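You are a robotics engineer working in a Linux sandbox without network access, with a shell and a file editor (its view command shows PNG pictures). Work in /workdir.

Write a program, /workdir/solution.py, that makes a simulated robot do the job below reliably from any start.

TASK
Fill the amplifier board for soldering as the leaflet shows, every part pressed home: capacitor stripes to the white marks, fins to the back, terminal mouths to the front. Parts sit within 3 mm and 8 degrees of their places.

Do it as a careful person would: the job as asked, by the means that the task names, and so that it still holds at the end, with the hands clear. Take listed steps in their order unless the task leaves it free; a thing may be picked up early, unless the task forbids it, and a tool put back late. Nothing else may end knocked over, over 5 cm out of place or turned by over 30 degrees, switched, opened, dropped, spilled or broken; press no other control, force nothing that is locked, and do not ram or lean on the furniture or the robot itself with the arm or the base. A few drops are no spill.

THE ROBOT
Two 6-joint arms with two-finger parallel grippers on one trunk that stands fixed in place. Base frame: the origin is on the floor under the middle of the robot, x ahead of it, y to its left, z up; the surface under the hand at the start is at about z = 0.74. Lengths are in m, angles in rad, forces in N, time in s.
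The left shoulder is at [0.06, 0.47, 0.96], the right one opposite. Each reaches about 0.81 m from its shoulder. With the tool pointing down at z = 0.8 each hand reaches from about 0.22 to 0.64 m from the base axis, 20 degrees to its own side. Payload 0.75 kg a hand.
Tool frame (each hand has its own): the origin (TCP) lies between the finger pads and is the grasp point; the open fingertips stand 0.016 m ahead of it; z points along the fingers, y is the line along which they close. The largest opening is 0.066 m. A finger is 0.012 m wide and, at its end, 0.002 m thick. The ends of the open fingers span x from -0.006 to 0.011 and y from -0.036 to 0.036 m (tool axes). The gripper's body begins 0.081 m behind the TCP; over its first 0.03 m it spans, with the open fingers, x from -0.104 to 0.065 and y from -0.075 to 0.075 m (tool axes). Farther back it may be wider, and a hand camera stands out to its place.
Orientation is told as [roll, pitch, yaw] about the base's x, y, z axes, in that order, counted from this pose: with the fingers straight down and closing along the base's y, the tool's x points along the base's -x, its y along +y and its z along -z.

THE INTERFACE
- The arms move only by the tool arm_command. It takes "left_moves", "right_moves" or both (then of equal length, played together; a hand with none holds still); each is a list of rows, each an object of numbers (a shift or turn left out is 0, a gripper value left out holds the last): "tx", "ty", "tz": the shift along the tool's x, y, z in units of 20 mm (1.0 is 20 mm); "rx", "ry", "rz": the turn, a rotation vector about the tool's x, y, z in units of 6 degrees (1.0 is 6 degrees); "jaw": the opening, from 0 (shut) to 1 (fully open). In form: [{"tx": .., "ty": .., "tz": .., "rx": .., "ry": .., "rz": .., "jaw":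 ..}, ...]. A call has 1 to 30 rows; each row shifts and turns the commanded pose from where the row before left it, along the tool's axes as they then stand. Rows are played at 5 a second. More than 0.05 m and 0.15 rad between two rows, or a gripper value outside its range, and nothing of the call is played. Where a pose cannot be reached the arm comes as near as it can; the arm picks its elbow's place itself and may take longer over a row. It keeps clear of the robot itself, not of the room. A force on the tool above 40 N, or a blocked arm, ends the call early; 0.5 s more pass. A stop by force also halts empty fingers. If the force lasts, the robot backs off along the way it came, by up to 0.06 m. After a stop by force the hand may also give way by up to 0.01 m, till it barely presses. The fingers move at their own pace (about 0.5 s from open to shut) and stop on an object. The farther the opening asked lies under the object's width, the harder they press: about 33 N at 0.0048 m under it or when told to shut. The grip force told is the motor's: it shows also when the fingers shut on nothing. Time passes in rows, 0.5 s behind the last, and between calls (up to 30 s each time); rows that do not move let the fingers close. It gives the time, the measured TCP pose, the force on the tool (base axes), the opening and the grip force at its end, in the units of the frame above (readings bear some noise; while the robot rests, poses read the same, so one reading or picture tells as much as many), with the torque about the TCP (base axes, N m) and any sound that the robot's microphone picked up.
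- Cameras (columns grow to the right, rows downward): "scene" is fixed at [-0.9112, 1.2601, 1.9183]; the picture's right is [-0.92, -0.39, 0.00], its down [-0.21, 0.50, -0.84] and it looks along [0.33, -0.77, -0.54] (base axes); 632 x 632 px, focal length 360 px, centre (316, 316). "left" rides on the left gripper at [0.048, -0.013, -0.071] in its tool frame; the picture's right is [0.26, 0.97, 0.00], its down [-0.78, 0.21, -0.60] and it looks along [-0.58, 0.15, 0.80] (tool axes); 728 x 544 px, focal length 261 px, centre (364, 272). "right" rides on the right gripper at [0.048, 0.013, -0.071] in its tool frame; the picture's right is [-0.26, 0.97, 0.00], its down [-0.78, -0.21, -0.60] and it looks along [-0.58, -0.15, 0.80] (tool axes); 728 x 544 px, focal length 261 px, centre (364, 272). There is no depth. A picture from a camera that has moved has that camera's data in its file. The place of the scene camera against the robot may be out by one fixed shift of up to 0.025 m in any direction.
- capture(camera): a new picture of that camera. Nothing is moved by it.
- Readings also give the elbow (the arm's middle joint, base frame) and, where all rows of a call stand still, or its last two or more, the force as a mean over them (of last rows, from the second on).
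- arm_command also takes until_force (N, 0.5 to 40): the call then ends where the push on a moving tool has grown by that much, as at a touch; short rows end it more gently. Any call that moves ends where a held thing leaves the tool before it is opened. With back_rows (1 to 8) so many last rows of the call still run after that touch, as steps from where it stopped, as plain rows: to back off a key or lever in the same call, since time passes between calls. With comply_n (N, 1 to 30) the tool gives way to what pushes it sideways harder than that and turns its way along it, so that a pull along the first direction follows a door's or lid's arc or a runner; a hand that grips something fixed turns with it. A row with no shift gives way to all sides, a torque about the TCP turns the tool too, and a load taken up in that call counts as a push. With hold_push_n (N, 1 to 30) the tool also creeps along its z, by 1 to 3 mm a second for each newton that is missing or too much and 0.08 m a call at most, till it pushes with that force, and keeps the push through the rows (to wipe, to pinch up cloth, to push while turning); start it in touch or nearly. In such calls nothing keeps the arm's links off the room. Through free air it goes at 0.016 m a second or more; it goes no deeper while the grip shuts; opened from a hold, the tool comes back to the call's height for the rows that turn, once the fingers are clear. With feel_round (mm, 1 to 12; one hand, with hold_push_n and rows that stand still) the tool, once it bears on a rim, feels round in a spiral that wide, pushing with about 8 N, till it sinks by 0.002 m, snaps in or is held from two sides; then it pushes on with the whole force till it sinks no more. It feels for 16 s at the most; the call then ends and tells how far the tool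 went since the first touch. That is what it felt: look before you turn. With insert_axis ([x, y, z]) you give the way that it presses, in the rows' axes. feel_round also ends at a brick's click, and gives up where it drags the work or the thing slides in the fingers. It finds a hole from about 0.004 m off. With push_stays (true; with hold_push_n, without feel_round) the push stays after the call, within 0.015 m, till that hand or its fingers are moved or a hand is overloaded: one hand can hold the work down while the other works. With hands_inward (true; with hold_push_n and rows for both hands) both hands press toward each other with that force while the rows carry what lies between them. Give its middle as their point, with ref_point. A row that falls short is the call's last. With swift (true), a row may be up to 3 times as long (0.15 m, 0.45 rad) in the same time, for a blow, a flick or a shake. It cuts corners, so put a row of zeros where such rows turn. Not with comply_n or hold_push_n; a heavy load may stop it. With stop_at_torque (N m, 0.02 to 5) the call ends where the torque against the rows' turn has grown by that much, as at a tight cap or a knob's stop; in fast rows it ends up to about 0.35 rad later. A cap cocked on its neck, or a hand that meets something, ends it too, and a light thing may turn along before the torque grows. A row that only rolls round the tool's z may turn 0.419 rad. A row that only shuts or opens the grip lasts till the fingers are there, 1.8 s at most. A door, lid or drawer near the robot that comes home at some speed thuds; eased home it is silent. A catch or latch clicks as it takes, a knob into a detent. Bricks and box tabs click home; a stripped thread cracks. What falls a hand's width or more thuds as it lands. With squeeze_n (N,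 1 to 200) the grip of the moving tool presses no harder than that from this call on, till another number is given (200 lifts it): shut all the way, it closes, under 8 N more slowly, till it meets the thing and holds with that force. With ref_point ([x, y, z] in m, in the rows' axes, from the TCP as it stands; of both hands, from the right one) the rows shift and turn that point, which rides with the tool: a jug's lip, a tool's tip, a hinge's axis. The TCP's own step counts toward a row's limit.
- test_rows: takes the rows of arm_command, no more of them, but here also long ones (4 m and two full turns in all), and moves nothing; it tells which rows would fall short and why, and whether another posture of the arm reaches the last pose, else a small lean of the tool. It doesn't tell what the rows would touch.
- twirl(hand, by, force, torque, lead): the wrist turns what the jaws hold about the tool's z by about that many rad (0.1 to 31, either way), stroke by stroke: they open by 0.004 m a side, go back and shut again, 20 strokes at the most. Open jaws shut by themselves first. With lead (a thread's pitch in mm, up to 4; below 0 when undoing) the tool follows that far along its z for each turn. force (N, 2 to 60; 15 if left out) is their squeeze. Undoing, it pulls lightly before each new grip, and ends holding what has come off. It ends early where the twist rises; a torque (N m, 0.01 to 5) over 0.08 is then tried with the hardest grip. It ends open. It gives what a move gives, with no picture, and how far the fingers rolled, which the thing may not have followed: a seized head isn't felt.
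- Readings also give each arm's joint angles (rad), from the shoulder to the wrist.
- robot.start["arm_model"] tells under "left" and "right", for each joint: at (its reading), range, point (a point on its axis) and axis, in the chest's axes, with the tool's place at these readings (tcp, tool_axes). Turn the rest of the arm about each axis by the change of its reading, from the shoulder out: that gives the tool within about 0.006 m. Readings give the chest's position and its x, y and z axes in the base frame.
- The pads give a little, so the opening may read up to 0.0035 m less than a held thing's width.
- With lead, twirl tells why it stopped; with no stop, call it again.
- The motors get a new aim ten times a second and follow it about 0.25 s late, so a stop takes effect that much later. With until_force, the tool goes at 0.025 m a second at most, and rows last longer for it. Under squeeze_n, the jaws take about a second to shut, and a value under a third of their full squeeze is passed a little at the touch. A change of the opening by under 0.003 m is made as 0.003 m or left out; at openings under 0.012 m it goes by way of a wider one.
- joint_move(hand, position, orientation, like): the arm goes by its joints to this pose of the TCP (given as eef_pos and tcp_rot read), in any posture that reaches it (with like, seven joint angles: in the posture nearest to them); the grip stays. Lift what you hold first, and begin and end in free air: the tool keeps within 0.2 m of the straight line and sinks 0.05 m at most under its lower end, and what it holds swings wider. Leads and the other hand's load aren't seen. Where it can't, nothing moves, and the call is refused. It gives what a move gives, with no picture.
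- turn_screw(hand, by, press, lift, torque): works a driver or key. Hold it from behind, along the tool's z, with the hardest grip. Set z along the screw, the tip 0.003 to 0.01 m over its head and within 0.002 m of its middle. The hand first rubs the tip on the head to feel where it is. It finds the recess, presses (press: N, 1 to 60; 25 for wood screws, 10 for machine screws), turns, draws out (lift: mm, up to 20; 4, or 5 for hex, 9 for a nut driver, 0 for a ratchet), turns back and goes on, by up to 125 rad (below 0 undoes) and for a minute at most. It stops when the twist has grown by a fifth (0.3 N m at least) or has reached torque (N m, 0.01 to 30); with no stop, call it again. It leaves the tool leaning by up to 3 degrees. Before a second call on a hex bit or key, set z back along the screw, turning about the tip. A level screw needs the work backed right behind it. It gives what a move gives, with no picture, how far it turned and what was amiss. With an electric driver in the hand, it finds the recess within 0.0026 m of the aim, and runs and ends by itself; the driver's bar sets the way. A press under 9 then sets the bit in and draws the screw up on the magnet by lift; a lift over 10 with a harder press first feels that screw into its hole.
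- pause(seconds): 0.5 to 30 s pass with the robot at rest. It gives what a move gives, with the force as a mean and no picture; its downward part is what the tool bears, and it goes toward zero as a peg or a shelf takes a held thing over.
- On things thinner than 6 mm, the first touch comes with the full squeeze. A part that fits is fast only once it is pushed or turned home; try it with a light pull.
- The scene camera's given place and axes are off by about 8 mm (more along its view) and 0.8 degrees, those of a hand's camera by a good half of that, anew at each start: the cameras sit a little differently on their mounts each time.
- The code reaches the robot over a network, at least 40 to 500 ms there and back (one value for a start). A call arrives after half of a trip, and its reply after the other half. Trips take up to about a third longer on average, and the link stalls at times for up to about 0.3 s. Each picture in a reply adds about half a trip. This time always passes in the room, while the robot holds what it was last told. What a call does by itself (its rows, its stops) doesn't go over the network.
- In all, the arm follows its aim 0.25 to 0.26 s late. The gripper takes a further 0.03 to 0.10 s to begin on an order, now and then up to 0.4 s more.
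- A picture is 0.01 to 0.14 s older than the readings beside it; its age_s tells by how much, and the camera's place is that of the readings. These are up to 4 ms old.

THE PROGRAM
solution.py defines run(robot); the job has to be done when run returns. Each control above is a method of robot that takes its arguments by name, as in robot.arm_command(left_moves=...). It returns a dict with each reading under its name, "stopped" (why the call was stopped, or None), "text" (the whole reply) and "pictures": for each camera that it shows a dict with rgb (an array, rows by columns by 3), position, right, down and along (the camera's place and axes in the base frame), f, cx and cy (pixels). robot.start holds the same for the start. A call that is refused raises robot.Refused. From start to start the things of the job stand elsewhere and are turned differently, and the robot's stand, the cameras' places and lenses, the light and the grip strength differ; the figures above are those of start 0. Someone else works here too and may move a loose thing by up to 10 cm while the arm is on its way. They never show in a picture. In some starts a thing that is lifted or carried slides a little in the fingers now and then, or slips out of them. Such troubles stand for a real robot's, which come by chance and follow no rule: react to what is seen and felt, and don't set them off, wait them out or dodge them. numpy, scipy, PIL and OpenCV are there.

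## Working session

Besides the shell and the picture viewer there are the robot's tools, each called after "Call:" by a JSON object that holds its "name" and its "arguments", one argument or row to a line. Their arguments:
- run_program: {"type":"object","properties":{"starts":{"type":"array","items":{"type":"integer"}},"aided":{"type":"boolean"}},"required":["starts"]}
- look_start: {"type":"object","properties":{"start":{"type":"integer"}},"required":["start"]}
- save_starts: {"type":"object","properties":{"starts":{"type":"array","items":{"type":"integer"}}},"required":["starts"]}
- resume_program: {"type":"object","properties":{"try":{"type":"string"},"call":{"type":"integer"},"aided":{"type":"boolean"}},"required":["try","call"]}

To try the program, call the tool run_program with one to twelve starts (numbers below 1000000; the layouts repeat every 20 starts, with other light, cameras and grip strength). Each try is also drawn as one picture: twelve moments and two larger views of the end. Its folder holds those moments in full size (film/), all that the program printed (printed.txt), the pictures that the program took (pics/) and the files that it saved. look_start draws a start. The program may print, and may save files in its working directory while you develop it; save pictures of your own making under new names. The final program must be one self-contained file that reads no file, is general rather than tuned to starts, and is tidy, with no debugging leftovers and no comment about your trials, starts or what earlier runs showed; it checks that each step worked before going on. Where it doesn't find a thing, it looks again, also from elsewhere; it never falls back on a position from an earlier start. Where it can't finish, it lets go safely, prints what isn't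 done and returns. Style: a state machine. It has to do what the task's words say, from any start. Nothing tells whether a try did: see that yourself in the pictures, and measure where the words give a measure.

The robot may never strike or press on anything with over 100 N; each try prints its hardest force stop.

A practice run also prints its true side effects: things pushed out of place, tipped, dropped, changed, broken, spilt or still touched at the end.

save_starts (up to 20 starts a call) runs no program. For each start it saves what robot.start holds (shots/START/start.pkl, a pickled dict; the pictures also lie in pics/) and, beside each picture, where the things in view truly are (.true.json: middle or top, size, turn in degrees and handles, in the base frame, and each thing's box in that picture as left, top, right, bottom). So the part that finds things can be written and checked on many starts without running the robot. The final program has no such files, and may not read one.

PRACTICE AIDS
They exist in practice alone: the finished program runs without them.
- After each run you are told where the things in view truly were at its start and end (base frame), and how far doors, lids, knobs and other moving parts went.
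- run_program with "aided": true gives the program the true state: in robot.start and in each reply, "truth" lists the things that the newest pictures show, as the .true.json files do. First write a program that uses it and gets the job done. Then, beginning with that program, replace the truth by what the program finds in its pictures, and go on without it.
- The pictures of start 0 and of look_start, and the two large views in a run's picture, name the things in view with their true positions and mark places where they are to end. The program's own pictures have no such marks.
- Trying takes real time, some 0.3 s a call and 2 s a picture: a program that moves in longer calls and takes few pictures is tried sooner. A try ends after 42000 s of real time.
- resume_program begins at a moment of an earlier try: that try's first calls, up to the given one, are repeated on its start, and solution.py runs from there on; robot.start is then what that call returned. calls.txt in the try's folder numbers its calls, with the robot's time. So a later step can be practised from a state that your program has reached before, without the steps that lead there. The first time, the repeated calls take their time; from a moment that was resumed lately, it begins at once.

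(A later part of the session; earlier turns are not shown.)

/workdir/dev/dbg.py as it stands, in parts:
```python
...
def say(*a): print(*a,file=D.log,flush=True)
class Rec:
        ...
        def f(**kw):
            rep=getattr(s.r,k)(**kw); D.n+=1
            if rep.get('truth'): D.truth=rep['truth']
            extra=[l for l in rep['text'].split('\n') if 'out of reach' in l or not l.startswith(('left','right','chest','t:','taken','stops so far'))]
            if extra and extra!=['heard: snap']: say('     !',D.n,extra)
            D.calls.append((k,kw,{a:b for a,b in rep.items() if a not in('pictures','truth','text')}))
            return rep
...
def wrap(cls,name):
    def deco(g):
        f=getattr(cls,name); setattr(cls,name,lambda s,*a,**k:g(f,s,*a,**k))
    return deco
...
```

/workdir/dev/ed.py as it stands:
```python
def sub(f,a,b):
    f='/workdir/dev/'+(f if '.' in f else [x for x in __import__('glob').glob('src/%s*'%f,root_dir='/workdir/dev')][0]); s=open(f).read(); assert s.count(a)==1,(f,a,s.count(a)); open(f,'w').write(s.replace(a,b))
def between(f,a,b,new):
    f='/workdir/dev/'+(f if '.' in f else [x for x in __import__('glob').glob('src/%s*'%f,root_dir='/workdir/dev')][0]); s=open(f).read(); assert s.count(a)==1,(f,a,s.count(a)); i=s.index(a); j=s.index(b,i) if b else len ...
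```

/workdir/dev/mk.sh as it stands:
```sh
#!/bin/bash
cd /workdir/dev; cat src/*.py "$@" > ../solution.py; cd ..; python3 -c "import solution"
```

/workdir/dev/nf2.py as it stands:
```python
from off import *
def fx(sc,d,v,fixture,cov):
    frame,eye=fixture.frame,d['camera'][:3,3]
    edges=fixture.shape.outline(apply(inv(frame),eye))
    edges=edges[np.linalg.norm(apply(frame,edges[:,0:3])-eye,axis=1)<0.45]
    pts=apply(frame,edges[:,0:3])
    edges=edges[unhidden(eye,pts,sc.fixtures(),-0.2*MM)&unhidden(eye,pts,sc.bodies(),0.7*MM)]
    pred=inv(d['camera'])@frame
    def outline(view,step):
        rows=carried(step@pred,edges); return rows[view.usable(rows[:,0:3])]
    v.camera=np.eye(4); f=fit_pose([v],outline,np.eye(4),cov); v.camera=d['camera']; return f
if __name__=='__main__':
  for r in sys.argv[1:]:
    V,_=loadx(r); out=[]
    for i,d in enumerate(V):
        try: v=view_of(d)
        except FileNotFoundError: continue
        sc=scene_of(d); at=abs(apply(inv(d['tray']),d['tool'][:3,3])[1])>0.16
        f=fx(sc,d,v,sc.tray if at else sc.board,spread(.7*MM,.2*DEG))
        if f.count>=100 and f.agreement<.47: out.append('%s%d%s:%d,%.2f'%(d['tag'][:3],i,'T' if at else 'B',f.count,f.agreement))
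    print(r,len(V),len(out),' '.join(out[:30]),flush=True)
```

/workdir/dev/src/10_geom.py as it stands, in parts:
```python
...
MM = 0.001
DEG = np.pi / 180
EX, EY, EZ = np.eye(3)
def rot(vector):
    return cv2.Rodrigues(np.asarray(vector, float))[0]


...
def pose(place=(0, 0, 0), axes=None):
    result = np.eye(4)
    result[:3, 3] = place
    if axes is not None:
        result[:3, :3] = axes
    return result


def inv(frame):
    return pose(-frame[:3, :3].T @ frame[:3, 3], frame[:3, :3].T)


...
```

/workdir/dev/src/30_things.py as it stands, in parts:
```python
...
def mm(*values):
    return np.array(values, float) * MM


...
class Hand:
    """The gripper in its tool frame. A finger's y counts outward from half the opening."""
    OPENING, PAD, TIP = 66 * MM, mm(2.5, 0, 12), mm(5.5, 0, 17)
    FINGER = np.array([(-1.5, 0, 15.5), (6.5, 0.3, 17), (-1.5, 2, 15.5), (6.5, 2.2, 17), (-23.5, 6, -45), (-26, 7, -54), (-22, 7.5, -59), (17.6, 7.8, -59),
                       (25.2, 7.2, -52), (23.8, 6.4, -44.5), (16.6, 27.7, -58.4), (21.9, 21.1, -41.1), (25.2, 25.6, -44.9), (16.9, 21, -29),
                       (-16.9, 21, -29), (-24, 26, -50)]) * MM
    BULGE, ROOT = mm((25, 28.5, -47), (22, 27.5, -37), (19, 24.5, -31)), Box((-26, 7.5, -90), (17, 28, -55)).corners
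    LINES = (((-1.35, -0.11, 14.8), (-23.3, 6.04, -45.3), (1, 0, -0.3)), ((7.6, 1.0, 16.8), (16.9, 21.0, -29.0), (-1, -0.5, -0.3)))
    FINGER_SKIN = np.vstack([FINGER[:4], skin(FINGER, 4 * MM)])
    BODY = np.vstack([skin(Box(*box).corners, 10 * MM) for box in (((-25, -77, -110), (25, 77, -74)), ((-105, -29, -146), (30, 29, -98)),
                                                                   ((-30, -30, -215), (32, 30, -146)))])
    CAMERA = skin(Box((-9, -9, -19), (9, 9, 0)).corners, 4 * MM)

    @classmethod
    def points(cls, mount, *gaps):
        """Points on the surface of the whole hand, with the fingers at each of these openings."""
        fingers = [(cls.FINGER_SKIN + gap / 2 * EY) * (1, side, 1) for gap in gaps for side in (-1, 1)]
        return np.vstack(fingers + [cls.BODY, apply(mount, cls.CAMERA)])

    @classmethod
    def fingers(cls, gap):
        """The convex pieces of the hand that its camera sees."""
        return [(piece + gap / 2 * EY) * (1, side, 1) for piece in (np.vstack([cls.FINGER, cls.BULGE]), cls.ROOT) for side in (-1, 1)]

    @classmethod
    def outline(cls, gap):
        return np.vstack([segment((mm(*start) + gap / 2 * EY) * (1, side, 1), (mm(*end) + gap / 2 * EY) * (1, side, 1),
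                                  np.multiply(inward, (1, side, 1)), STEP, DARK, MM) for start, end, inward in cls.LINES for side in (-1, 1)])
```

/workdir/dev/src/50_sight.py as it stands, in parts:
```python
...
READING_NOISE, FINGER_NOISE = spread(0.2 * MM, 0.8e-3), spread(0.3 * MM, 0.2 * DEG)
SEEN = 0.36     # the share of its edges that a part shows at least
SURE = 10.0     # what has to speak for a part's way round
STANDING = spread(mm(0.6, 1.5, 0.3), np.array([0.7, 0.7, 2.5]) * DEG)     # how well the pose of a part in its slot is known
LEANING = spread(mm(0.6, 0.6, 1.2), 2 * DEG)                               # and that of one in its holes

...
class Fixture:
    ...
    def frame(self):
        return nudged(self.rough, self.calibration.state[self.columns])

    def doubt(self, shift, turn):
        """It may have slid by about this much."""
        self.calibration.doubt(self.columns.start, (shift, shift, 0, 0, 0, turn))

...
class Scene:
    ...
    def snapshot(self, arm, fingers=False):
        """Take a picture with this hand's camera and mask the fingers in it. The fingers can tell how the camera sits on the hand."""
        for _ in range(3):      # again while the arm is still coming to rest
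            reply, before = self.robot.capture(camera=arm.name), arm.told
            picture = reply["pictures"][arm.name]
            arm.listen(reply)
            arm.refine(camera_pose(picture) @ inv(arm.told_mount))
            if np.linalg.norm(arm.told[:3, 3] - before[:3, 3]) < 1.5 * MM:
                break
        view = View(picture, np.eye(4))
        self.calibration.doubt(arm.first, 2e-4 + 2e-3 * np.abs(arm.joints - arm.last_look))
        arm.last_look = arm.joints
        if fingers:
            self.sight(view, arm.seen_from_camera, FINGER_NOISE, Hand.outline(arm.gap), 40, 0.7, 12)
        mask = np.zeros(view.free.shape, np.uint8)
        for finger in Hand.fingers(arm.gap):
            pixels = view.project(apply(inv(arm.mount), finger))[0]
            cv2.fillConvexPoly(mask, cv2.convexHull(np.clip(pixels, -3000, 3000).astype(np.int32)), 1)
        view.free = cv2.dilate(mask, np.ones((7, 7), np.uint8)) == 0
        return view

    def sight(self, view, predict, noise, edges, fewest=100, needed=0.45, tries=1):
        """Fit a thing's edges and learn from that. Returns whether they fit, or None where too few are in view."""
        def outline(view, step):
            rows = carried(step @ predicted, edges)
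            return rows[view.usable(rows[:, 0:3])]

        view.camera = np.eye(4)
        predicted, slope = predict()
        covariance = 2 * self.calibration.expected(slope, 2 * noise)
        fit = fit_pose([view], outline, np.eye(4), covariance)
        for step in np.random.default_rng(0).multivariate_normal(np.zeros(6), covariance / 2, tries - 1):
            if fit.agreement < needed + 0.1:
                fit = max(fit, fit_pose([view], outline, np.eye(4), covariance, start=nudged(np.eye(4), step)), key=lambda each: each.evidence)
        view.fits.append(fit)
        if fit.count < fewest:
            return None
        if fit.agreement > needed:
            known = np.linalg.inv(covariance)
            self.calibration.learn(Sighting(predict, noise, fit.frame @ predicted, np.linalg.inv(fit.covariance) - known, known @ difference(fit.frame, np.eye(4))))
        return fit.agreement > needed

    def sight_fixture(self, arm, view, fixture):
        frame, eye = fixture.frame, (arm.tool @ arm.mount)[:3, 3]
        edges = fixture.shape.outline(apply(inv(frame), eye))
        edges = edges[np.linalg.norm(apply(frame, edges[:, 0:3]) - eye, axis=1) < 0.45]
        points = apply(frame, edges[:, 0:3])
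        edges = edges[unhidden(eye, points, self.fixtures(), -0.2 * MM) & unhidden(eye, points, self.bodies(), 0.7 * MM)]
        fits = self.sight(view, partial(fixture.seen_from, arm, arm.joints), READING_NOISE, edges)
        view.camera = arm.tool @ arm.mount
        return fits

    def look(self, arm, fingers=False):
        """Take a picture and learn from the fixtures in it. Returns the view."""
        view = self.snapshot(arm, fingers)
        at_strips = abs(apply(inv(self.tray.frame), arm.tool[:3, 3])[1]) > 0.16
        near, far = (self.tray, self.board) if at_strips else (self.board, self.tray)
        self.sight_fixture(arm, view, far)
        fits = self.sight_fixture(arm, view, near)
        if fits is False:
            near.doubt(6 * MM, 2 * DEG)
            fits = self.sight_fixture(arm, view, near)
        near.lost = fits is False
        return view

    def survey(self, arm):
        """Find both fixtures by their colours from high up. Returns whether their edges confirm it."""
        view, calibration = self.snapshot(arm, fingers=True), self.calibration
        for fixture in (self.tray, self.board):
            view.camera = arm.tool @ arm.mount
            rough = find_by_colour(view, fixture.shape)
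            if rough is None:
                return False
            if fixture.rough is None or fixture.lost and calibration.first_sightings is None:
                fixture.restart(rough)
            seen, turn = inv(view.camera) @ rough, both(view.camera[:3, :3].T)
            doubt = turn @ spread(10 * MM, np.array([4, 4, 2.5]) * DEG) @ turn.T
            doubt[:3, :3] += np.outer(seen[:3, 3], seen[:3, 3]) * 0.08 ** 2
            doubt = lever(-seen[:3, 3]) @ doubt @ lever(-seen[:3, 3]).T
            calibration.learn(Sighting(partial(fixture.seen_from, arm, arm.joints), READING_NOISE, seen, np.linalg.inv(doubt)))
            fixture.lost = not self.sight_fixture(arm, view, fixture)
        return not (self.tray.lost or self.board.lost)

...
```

View /tmp/m.png

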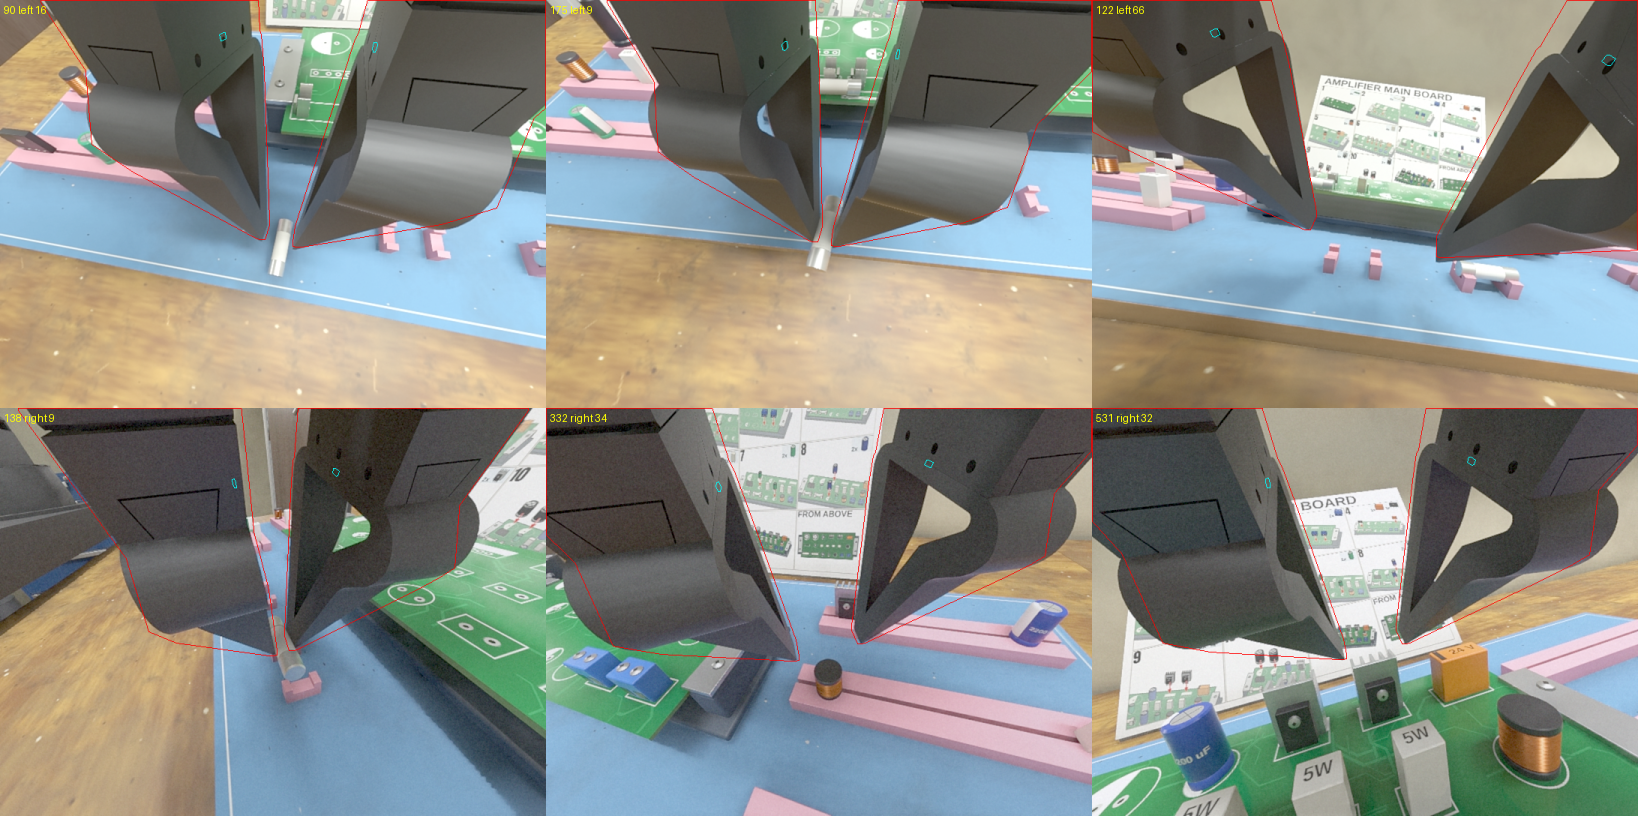

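```bash
cd /workdir/dev && cat > e1.py <<'E'
from ed import *
sub('30','mm((25, 28.5, -47), (22, 27.5, -37), (19, 24.5, -31))','mm((24, 30, -47), (21, 29.5, -37), (19, 24.5, -31), (-20, 30, -40))')
sub('50','''SEEN = 0.36     # the share of its edges that a part shows at least
''','''SEEN = 0.36     # the share of its edges that a part shows at least
FITS = 0.45     # and a fixture
LOST = 0.19     # a fixture that shows less isn't there
''')
sub('50','fewest=100, needed=0.45, tries=1','fewest=100, needed=FITS, tries=1')
sub('50','''"""Fit a thing's edges and learn from that. Returns whether they fit, or None where too few are in view."""''','''"""Fit a thing's edges, and learn from them if enough agree. Returns the share that does, nan where too few are in view."""''')
sub('50','''        if fit.count < fewest:
            return None
''','''        if fit.count < fewest:
            return np.nan
''')
sub('50','        return fit.agreement > needed\n','        return fit.agreement\n')
sub('50','''    def sight_fixture(self, arm, view, fixture):''','''    def sight_fixture(self, arm, view, fixture, needed=FITS):''')
sub('50','''        fits = self.sight(view, partial(fixture.seen_from, arm, arm.joints), READING_NOISE, edges)
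        view.camera = arm.tool @ arm.mount
        return fits
''','''        agreement = self.sight(view, partial(fixture.seen_from, arm, arm.joints), READING_NOISE, edges, needed=needed)
        view.camera = arm.tool @ arm.mount
        return agreement
''')
between('50','        fits = self.sight_fixture(arm, view, near)\n        if fits is False','        return view\n','''        agreement = self.sight_fixture(arm, view, near)
        if agreement < FITS:        # it may have slid
            covariance = self.calibration.covariance.copy()
            near.doubt(6 * MM, 2 * DEG)
            if not self.sight_fixture(arm, view, near, FITS + 0.12) > FITS + 0.12:
                self.calibration.covariance, near.lost = covariance, agreement < LOST
''')
sub('50','fixture.lost = not self.sight_fixture(arm, view, fixture)','fixture.lost = not self.sight_fixture(arm, view, fixture) > FITS')
E
./py e1.py && ./mk.sh && (./py nf2.py 028_start222 > /tmp/a.txt &  ./py nf2.py 028_start226 > /tmp/b.txt; wait); cat /tmp/a.txt /tmp/b.txt; cat src/55_fallen.py src/60_grips.py
```

```text
028_start222 532 8 SEA87B:143,0.32 SEA122B:346,0.26 SEA170B:148,0.47 SEA171B:232,0.22 SET196B:156,0.44 SEA476B:155,0.23 CAR524B:181,0.44 REL526B:232,0.35
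028_start226 433 8 SEA222B:157,0.33 SEA267B:153,0.41 SEA268B:198,0.32 SEA269B:109,0.32 SEA274B:118,0.37 SEA279B:217,0.45 SET301B:152,0.47 REL337B:197,0.42


# ---------------------------------------------------------------- finding a part that has fallen

WOOD, UNKNOWN = 3, 4        # with the three tints: the surfaces that a pixel may show


def paint(image, view, points, value):
    """Fill the hull of some points."""
    pixels, depth = view.project(points)
    if (depth > 0.01).sum() > 2:
        cv2.fillConvexPoly(image, cv2.convexHull(np.rint(pixels[depth > 0.01]).astype(np.int32)), value)


def backdrop(scene, view):
    """Which surface each pixel ought to show, and where that bears white print."""
    tray, board = scene.tray.frame, scene.board.frame
    surfaces, printed = np.full(view.free.shape, UNKNOWN, np.uint8), np.zeros(view.free.shape, np.uint8)
    for frame, boxes, surface in ((tray, [Tray.apron], WOOD), (tray, [Tray.plate], UNKNOWN), (tray, [Tray.face], BLUE), (tray, Tray.strips, PINK),
                                  (tray, Tray.slots + Tray.blocks, UNKNOWN), (board, Board.solids, UNKNOWN),
                                  (board, [Board.face], GREEN), (board, Board.holder[1:] + Board.clips, UNKNOWN)):
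        for box in boxes:
            paint(surfaces, view, apply(frame, np.linspace(box.corners[:, None], box.corners, 12).reshape(-1, 3)), surface)
    for part in scene.parts:
        paint(surfaces, view, apply(part.where, part.kind.skin[part.kind.skin[:, 2] >= 0]), UNKNOWN)
    for fixture in (scene.tray, scene.board):
        for points in fixture.shape.prints:
            paint(printed, view, apply(fixture.frame, points), 1)
    near = np.ones((5, 5), np.uint8)
    surfaces[~view.free | (cv2.morphologyEx(surfaces, cv2.MORPH_GRADIENT, near) > 0)] = UNKNOWN
    return surfaces, cv2.dilate(printed, near) > 0


def strangeness(scene, view):
    """For each pixel: 1 where it lacks the colour of the surface that it ought to show, -1 where it has it, 0 where that can't be told."""
    (surfaces, printed), result = backdrop(scene, view), np.zeros(view.free.shape, np.float32)
    levels = np.log(cv2.GaussianBlur(view.rgb, (3, 3), 0) + 8)
    hues, lights = levels @ np.array([(1, -0.5), (0, 1), (-1, -0.5)], np.float32), levels.mean(2)
    for surface, tolerance, gloss in ((GREEN, 0.25, 0.45), (BLUE, 0.2, 0.05), (PINK, 0.15, 0.35), (WOOD, 0.3, 0.3)):
        pixels = surfaces == surface
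        if pixels.sum() > 300:
            hue, light = hues[pixels], lights[pixels] - np.median(lights[pixels])
            usual = np.median(hue, axis=0)
            share = np.clip(hue @ usual / (usual @ usual + 1e-6), 1 - gloss * (light > -0.2), 1 + gloss)
            away = np.hypot(np.linalg.norm(hue - np.outer(share, usual), axis=1), 0.12 * light)
            result[pixels] = np.clip(3 * (away / tolerance - 1), -1, ~(printed[pixels] & (light > 0.25)))
    return result


def filled(scene, views, points):
    """How well the views agree that something strange is at these points, from -1 to 1."""
    screens = [(scene.tray.frame, [Tray.plate] + Tray.strips), (scene.board.frame, [Board.plate])]
    votes = np.zeros((len(views), len(points)), np.float32)
    for view, vote in zip(views, votes):
        seen = view.usable(points)
        seen[seen] = unhidden(view.camera[:3, 3], points[seen], screens, 0)
        vote[seen] = ndimage.map_coordinates(strangeness(scene, view), view.project(points[seen])[0].T[::-1], order=0)
    votes = np.minimum(votes, 2 * votes)
    share = votes.sum(0) / (np.abs(votes).sum(0) + 1.5)
    for frame, solids in scene.obstacles():
        local = apply(inv(frame), points)
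        share[np.any([solid.distance(local) < -0.5 * MM for solid in solids], axis=0)] = -1.5
    return share


def lattice(*ranges):
    return np.stack(np.meshgrid(*(np.arange(*each) * MM for each in ranges), indexing="ij"), -1)


def suspects(scene, views, least):
    """The few points at which the space is at least so strange, the strangest first."""
    grid = lattice((-285, 175, 5), (-480, 481, 5), (-7, 60, 5))
    points, found = apply(scene.tray.frame, grid.reshape(-1, 3)), []
    score = ndimage.gaussian_filter(np.maximum(filled(scene, views, points), 0).reshape(grid.shape[:3]) ** 3, 1.0).ravel()
    while score.max() > least and len(found) < 3:
        found.append(points[score.argmax()])
        score[np.linalg.norm(points - found[-1], axis=1) < 40 * MM] = 0
    return found


def rough_poses(scene, views, kind, point):
    """Different poses near a point in which a part fills the strange space, the best first."""
    grid, random, count = point + lattice(*[(-42, 42.1, 1.5)] * 3), np.random.default_rng(0), 400
    points = grid.reshape(-1, 3)
    field = ndimage.gaussian_filter(filled(scene, views, points).reshape(grid.shape[:3]), 0.8)
    places, turns = point + random.normal(0, 5 * MM, (count, 3)), Rotation.random(count, random_state=0).as_matrix()
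    merits = np.full(count, -np.inf)
    for scale in np.geomspace(1, 0.1, 80):
        moved = places + random.normal(0, 4 * MM * scale, (count, 3))
        turned = Rotation.from_rotvec(random.normal(0, 20 * DEG * scale, (count, 3))).as_matrix() @ turns
        cells = ((kind.flesh - kind.middle) @ turned.transpose(0, 2, 1) + (moved - points[0])[:, None]) / (1.5 * MM)
        merit = ndimage.map_coordinates(field, cells.transpose(2, 0, 1), order=1, cval=-1).mean(1)
        better = merit > merits
        places[better], turns[better], merits[better] = moved[better], turned[better], merit[better]
    poses = []
    for i in np.argsort(-merits):
        frame = pose(places[i], turns[i]) @ pose(-kind.middle)
        if merits[i] > max(0.7 * merits.max(), 0) and all(np.trace(frame[:3, :3].T @ other[:3, :3]) < 1 + 2 * np.cos(30 * DEG) for other in poses):
            poses.append(frame)
    return poses[:24]


def pins_seen(scene, views, kind, frame):
    """What speaks for a part's pins being where they are in this pose."""
    def outline(view, frame):
        edges = scene.outline_of(kind, scene.around(frame))(view, frame)
        return edges[apply(inv(frame), edges[:, 0:3])[:, 2] < -1 * MM]

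    return fit_pose(views, outline, frame, spread(0.3 * MM, 0.5 * DEG)).evidence


def find_fallen(scene, views, kind, point):
    """The pose of a part that lies any way up near a point; None where there is none."""
    fits = [scene.fit_part(views, kind, frame, spread(1.5 * MM, 7 * DEG)) for frame in rough_poses(scene, views, kind, point)]
    best = max(fits, key=lambda fit: fit.evidence, default=None)
    if best and kind is not FUSE:       # its marks and its pins tell the turns apart in which it looks much the same
        turns = (rot(roll * DEG * EZ) @ rot(flip * DEG * EX) for roll in range(0, 360, 30 if kind.round else 180) for flip in (0, 180))
        doubt = spread(0.7 * MM, np.array([3, 3, 12 if kind.round else 3]) * DEG)
        fits = [scene.fit_part(views, kind, best.frame @ pose(kind.middle, turn) @ pose(-kind.middle), doubt) for turn in turns]
        best = max(fits, key=lambda fit: fit.evidence + 3 * pins_seen(scene, views, kind, fit.frame))
    if best is None or best.agreement < SEEN:
        return None
    roll = np.arctan2(best.frame[2, 0], best.frame[2, 2]) * (kind is FUSE)        # any side of a fuse can be its top
    return best.frame @ pose(kind.middle, rot(roll * EY)) @ pose(-kind.middle)


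# ---------------------------------------------------------------- choosing grips

PLAY_ROUND_PART = 8 * MM    # how much wider than the part the fingers open
PRESS_SPARE = 0.075         # what the shoulder's aim needs beyond its place to press a part home


def hand_axes(heading, lean):
    """The tool's axes with the fingers leaning toward a heading; in degrees."""
    return rot(heading * DEG * EZ) @ rot(-lean * DEG * EY) @ DOWN


def clearance(points, bodies, enough=0.02):
    """How near the points come to the bodies."""
    least = enough
    for frame, solids in bodies:
        local = apply(inv(frame), points)
        if np.abs(local).max(1).min() > max(solid.reach for solid in solids) + enough:
            continue
        for solid in solids:
            near = local[local[:, 2] < solid.height + least]
            if len(near):
                least = min(least, solid.distance(near).min())
    return least


class Grip:
    """A way to hold a part, or to stand on it with the fingertips: the tool's pose in the part's frame, and the opening before and after."""

    def __init__(self, tool, width, cost=0.0, firmness=0, opening=None):
        self.tool, self.width, self.cost, self.firmness = tool, width, cost, firmness
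        self.opening = max(width + PLAY_ROUND_PART, 14 * MM) if opening is None else opening
        self.lean = np.degrees(np.arcsin(-tool[2, 0]))

    def is_like(self, other):
        step = difference(self.tool, other.tool)
        return self.width == other.width and np.linalg.norm(step[:3]) < 3.5 * MM and np.linalg.norm(step[3:]) < 11 * DEG


def pad_places(kind, heading, lean):
    """Where the pads may lie on a part, in mm from the middle of a hold."""
    if kind is FUSE:        # so that the leaning fingers stand midway between the clips
        return [rot(heading * DEG * EZ) @ (0.13 * lean + 0.2, 0, 4.7 + 0.06 * abs(lean))]
    over_corners = heading % 90 != 0 and not kind.round
    return [height * EZ for height in np.arange(9, kind.height / MM - (11 if over_corners else 3), 4)]


@lru_cache(maxsize=None)
def upright_grips(kind):
    """All grips from above, the best first: those that lean little and hold low."""
    grips = [Grip(pose((np.r_[middle, 0] + pad) * MM, hand_axes(heading + turn, lean)) @ pose(-Hand.PAD), width * MM,
                  cost + abs(lean) + 0.8 * max(pad[2] - 9, 0) + 3 * (lean < 0), firmness)
             for heading, middle, width, cost, firmness in kind.holds for turn in (0, 180) for lean in range(-30, 61, 3)
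             for pad in pad_places(kind, heading + turn, lean)]
    return sorted(grips, key=lambda grip: grip.cost)


def fallen_grips(kind, up):
    """The grips from above on a part that lies with this direction of its own up, the best first: by its sides, or else by its ends."""
    low, high = kind.skin.min(0), kind.skin.max(0)
    heights = [kind.middle[2]] if kind is FUSE else np.linspace(7 * MM, kind.height - 5 * MM, 3)
    holds = [(rot(heading * DEG * EZ), mm(*middle, 0) + height * EZ, width * MM, min(cost, 15)) for heading, middle, width, cost, _ in kind.holds
             for height in heights if kind.round or heading % 90 == 0]
    holds.append((np.eye(3), kind.middle, high[1] - low[1], 15) if kind is FUSE else (rot(90 * DEG * EX), (low + high) / 2 * EZ, high[2] - low[2], 45))
    grips = []
    for (across, pad, width, cost), turn, lean in product(holds, (0, 180), range(-180, 180, 6)):
        axes = across @ hand_axes(turn, lean)
        slant, skew = np.arccos(np.clip(-up @ axes[:, 2], -1, 1)) / DEG, np.arcsin(min(abs(up @ axes[:, 1]), 1)) / DEG
        if slant < 65 and skew < 40:
            grips += [Grip(pose(pad + lift * MM * up, axes) @ pose(-Hand.PAD), width, cost + 0.2 * slant + 0.7 * skew + 4 * lift, opening=width + 6 * MM)
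                      for lift in (0, 2, 4)]
    return sorted(grips, key=lambda grip: grip.cost)


def straddle(kind, heading):
    """How far the fingers can open with both tips still well on a part's top."""
    for gap in mm(14, 9, 4.5):
        tips = kind.top - 3 * MM * EZ + np.outer((-1, 1), (gap / 2 + 1 * MM) * rot(heading * DEG * EZ) @ EY)
        if (np.min([solid.distance(tips) for solid in kind.solids], axis=0) < -2.6 * MM).all():
            return gap
    return 0.0


@lru_cache(maxsize=None)
def pushes(kind):
    """All ways to set the fingertips on a part, the best first: far apart along its row of pins, so that it stays level."""
    grips = [Grip(pose(kind.top, hand_axes(heading, lean)) @ pose(-Hand.TIP), gap, lean + 15 * abs(np.sin(heading * DEG)) + 2 * (14 - gap / MM), opening=gap)
             for heading in range(0, 360, 15) for gap in [straddle(kind, heading)] for lean in range(0, 61, 3)]
    return sorted(grips, key=lambda grip: grip.cost)


class Place:
    """A place on the board: its seats, which are one or both ways round, the part that stands in it, and whether that is home."""

    def __init__(self, kind, x, y):
        seat = pose(mm(x, y, 0) + FUSE_SEAT * (kind is FUSE))
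        self.kind, self.seats = kind, [seat] if kind.polar else [seat, seat @ HALF_TURN]
        self.part, self.home, self.failures, self.pushes = None, False, 0, 0
        self.offset = np.zeros(3)       # from where the seat seems to be to where failed tries say it is

    def seat_for(self, relative):
        """The seat that a part with this pose on the board is turned toward."""
        return max(self.seats, key=lambda seat: seat[:3, 0] @ relative[:3, 0])

    def height_of(self, relative):
        """How high a part with this pose on the board stands over its seat; infinite where its feet are beside it or it leans far."""
        miss = apply(inv(self.seat_for(relative)) @ relative, self.kind.feet) - self.kind.feet
        return miss[:, 2].max() if np.abs(miss[:, :2]).max() < 3 * MM and relative[2, 2] > np.cos(16 * DEG) else np.inf


class Errand:
    """One carry: an arm takes a part with a grip and sets it on a seat of the tray or the board."""

    def __init__(self, part, arm, grip, fixture, seat):
        self.part, self.arm, self.grip, self.fixture, self.seat = part, arm, grip, fixture, seat
        self.landings = 0

    @property
    def goal(self):
        return self.fixture.frame @ self.seat


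class Planner:
    """Finds the arm and the grip with which a part can be taken where it is and set down where it is wanted."""
    NEEDED, WANTED = 1.7 * MM, 4 * MM      # room round the hand
    DETOUR = 25                            # the cost of setting a part down on the way

    def __init__(self, scene, part):
        self.scene, self.part = scene, part
        self.obstacles = scene.obstacles(part)

    def hover(self, grip):
        """How far over a grip the hand moves freely, with the fingers well over the part."""
        return max(40 * MM, self.part.top_over(apply(grip.tool, Hand.PAD)) + 20 * MM)

    def room(self, arm, grip, frame, opening=None, spare=None):
        """The room round the hand when it has this grip on the part in this pose; none where the arm can't get there."""
        tool = frame @ grip.tool
        if tool[2, 2] > -0.35 or arm.posture(tool, spare) is None or arm.posture(raised(tool, self.hover(grip))) is None:
            return -np.inf
        return clearance(apply(tool, Hand.points(arm.mount, opening or grip.opening, grip.width)), self.obstacles, self.WANTED)

    def cost(self, arm, grip, frame, spare=0.03):
        room = self.room(arm, grip, frame, spare=spare)
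        if room < self.NEEDED:
            return np.inf
        joints = arm.posture(frame @ grip.tool)
        return 5 * (self.WANTED - room) / MM + 70 * max(0.85 - joints[2], 0) + 0.5 * abs(joints[5])

    def widest_opening(self, arm, grip):
        wider = (min(grip.opening + more, Hand.OPENING) for more in mm(8, 4))
        return next((opening for opening in wider if self.room(arm, grip, self.part.where, opening) >= self.WANTED), grip.opening)

    def options(self, grips, frames, spare=0.03):
        """The ways to hold the part in one of these poses, the cheapest first, as (cost, arm, grip, number of the pose)."""
        found, cheapest = [], np.inf
        for grip in grips:
            if grip.cost > cheapest + 55:
                break
            for arm in self.scene.arms:
                for number, frame in enumerate(frames):
                    found.append((grip.cost + self.cost(arm, grip, frame, spare), arm, grip, number))
                    cheapest = min(cheapest, found[-1][0])
        return sorted((option for option in found if option[0] < np.inf), key=lambda option: option[0])

    def distrust(self, grip):
        """What a grip costs more because grips like it have failed."""
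        return 8 * sum(map(grip.is_like, self.part.failed_grips))

    def cheapest(self, options, frame, bound=np.inf):
        """The cheapest of the options that suit another pose as well, with its cost in all."""
        found = None
        for option in options:
            cost, arm, grip, _ = option
            if cost >= bound:
                break
            cost += self.cost(arm, grip, frame)
            if cost < bound:
                cost += self.distrust(grip)
            if cost < bound:
                found, bound = option, cost
        return found, bound

    def free(self, seats):
        """Those of the tray's seats that have room for the part."""
        tray, others = self.scene.tray.frame, self.scene.bodies(self.part)
        return [seat for seat in seats if clearance(apply(tray @ seat, self.part.kind.skin), others) > 12 * MM]

    def free_seats(self):
        kind = self.part.kind
        spots = [mm(x, y, Tray.CRADLE_SEAT) for x, y in Tray.CRADLES] if kind is FUSE else Tray.spots
        seats = [pose(spot) @ turn for spot in spots for turn in (np.eye(4), HALF_TURN)]
        return self.free(seats + [pose(mm(Tray.LEDGE, y, 0)) for y in (0, -40, 40) if kind is TRANSISTOR])

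    def free_beds(self, grip):
        """The poses in which the part can be laid on a strip with this grip, first those in the middle row. A slot keeps a round part from rolling."""
        kind = self.part.kind
        notch, headings = (10 * DEG, (-90, 90)) if kind.round else (90 * DEG, (-90, 90, 0, 180))
        roll = notch * np.rint(np.arctan2(grip.tool[1, 2], grip.tool[0, 2]) / notch)
        lying = pose(axes=rot(90 * DEG * EY) @ rot(-roll * EZ)) @ pose(-kind.middle)
        lying = raised(lying, -apply(lying, kind.skin)[:, 2].min())
        spots = [] if kind is FUSE else sorted(Tray.spots, key=lambda spot: 3 * abs(spot[0]) - abs(spot[1]))
        return self.free([pose(spot, rot(heading * DEG * EZ)) @ lying for spot in spots for heading in headings])

    def puts(self, place):
        """The options at a place. Where the hand leans back, its camera sees only the part's top and not how the part hangs."""
        kind = self.part.kind
        grips = [Grip(grip.tool, grip.width, grip.cost + 2.5 * max(9 - grip.lean, 0) * (kind is not FUSE), grip.firmness) for grip in upright_grips(kind)
                 if grip.lean > -4 or kind is not FUSE]
        return self.options(sorted(grips, key=lambda grip: grip.cost), [self.scene.board.frame @ seat for seat in place.seats], PRESS_SPARE)

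    def route(self, place, puts):
        """The first errand on the way to a place on the board: straight there, or to a seat on the tray for a better grip."""
        part, tray = self.part, self.scene.tray
        put, bound = self.cheapest(puts, part.where)
        errand = put and Errand(part, put[1], put[2], self.scene.board, place.seats[put[3]])
        bound -= self.DETOUR * (1 + 2 * part.set_downs)
        takes = self.options(upright_grips(part.kind), [part.where]) if puts and bound > puts[0][0] else []
        for stop in self.free_seats() if takes else ():
            put, second = self.cheapest(puts, tray.frame @ stop, bound - takes[0][0] / 2)
            take, first = self.cheapest(takes, tray.frame @ stop, 2 * (bound - second)) if put else (None, None)
            if take:
                errand, bound = Errand(part, take[1], take[2], tray, stop), first / 2 + second
        return errand

    def way_back(self, arm, grip):
        """The errand that sets the held part on the tray again; None where no seat suits its grip."""
        tray = self.scene.tray

        def merit(seat):
            frame = tray.frame @ seat
            return self.room(arm, grip, frame) + 3 * MM * (self.cost(arm, grip, frame) < np.inf) - 0.02 * np.linalg.norm((frame - self.part.where)[:3, 3])

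        for seats in (self.free_seats(), self.free_beds(grip)):
            seats = [seat for seat in seats if self.room(arm, grip, tray.frame @ seat) > -2.5 * MM]
            if seats:
                return Errand(self.part, arm, grip, tray, max(seats, key=merit))
        return None


class Rescuer(Planner):
    """Plans for a fallen part. Where the hand can't turn it upright at once, it is first laid in a bed from which it can."""
    NEEDED = 0.1 * MM

    def __init__(self, scene, part):
        super().__init__(scene, part)
        self.shadow = [(scene.board.frame, [Board.shadow])]      # nothing can be lifted from there
        self.obstacles += self.shadow

    def plan(self):
        part = self.part
        if part.set_downs > 6 or clearance(apply(part.where, part.kind.skin), self.shadow) < -2 * MM:
            return None
        return self.righting(part.where, 60) or self.bedding() or self.righting(part.where, np.inf)

    def righting(self, frame, bound):
        """The cheapest errand under a bound that takes the part in this pose and stands it in a seat, or None."""
        errand, tray = None, self.scene.tray
        takes = self.options([grip for grip in fallen_grips(self.part.kind, frame[2, :3]) if grip.tool[2, 2] < -0.45], [frame])
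        for seat in self.free_seats():
            take, bound = self.cheapest(takes, tray.frame @ seat, bound)
            errand = Errand(self.part, take[1], take[2], tray, seat) if take else errand
        return errand

    def bedding(self):
        part, tray = self.part, self.scene.tray
        takes = self.options([grip for grip in fallen_grips(part.kind, part.where[2, :3]) if abs(grip.tool[2, 2]) < 0.82], [part.where])
        for _, arm, grip, _ in sorted(takes, key=lambda take: take[0] + self.distrust(take[2]))[:60:6]:
            for bed in self.free_beds(grip):
                if self.cost(arm, grip, tray.frame @ bed) < 30 and self.righting(tray.frame @ bed, 45):
                    return Errand(part, arm, grip, tray, bed)
        return None


def next_errand(scene, places, parts):
    """Pair parts of one kind with places so that the grips are good, and plan for the first place. None where there is no way."""
    if not parts:
        return None
    planners = [Planner(scene, part) for part in parts]
    puts = [planners[0].puts(place) for place in places]
    costs = np.empty((len(places), len(parts)))
    for (i, j), _ in np.ndenumerate(costs):
        distance = np.linalg.norm((scene.board.frame @ places[i].seats[0] - parts[j].where)[:3, 3])
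        costs[i, j] = min(planners[j].cheapest(puts[i], parts[j].where)[1], 150) + 200 * distance ** 2 - 1000 * (distance < 10 * MM)
    costs[0] -= 1000        # the first place gets a part even where there are too few
    partner = linear_sum_assignment(costs)[1][0]
    routes = (planners[j].route(places[0], puts[0]) for j in sorted(range(len(parts)), key=lambda j: j != partner))
    return next(filter(None, routes), None)
```

```bash
cd /workdir/dev && cat > hook_lost.py <<'E'
@wrap(Job,'release')
def _(f,s):
    r=f(s); n=sum(p.home for p in s.places); done=s.__dict__.setdefault('pert',set())
    if int(round(s.scene.robot.start['left_eef_pos'][0]*1e4))%4==0 and n in(3,6,9) and n not in done:
        done.add(n); sc=s.scene
        G=sc.tray.frame@pose({3:mm(15,-15,0),6:mm(-3,4,0),9:mm(20,40,0)}[n],rot({3:8,6:1,9:5}[n]*DEG*EZ))@inv(sc.tray.frame)
        for fx in (sc.board,sc.tray)[:1+(n==9)]: fx.rough=G@fx.rough
        say('  PERTURBED ESTIMATE',n)
    return r
E
cp -r src old/v28; ./mk.sh dbg.py hook_lost.py; cat ev.sh
```

```text
#!/bin/bash
grep -h -E "DROP|find|FALLEN|TROUBLE|^stock|LAY_DOWN ->|left the tool" /workdir/runs/$1/log.txt | grep -v "has left the fingers" | sed -E 's/^(stock [0-9]+ [0-9]+).*/\1/; s/ +/ /g; s/array\(//; s/\[ /[/g; s/ t [0-9]+$//; s/(-?[0-9]{2,})\.[0-9]?/\1/g; s/TROUBLE /T /; s/ capacitor| block//; s/ row [0-9]+ of [0-9]+ at//; s/\[[^]]*\] (\[[^]]*\] (left|right) FALLEN)/\1/; s/call //' | cut -c1-150 | uniq -w 30
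```

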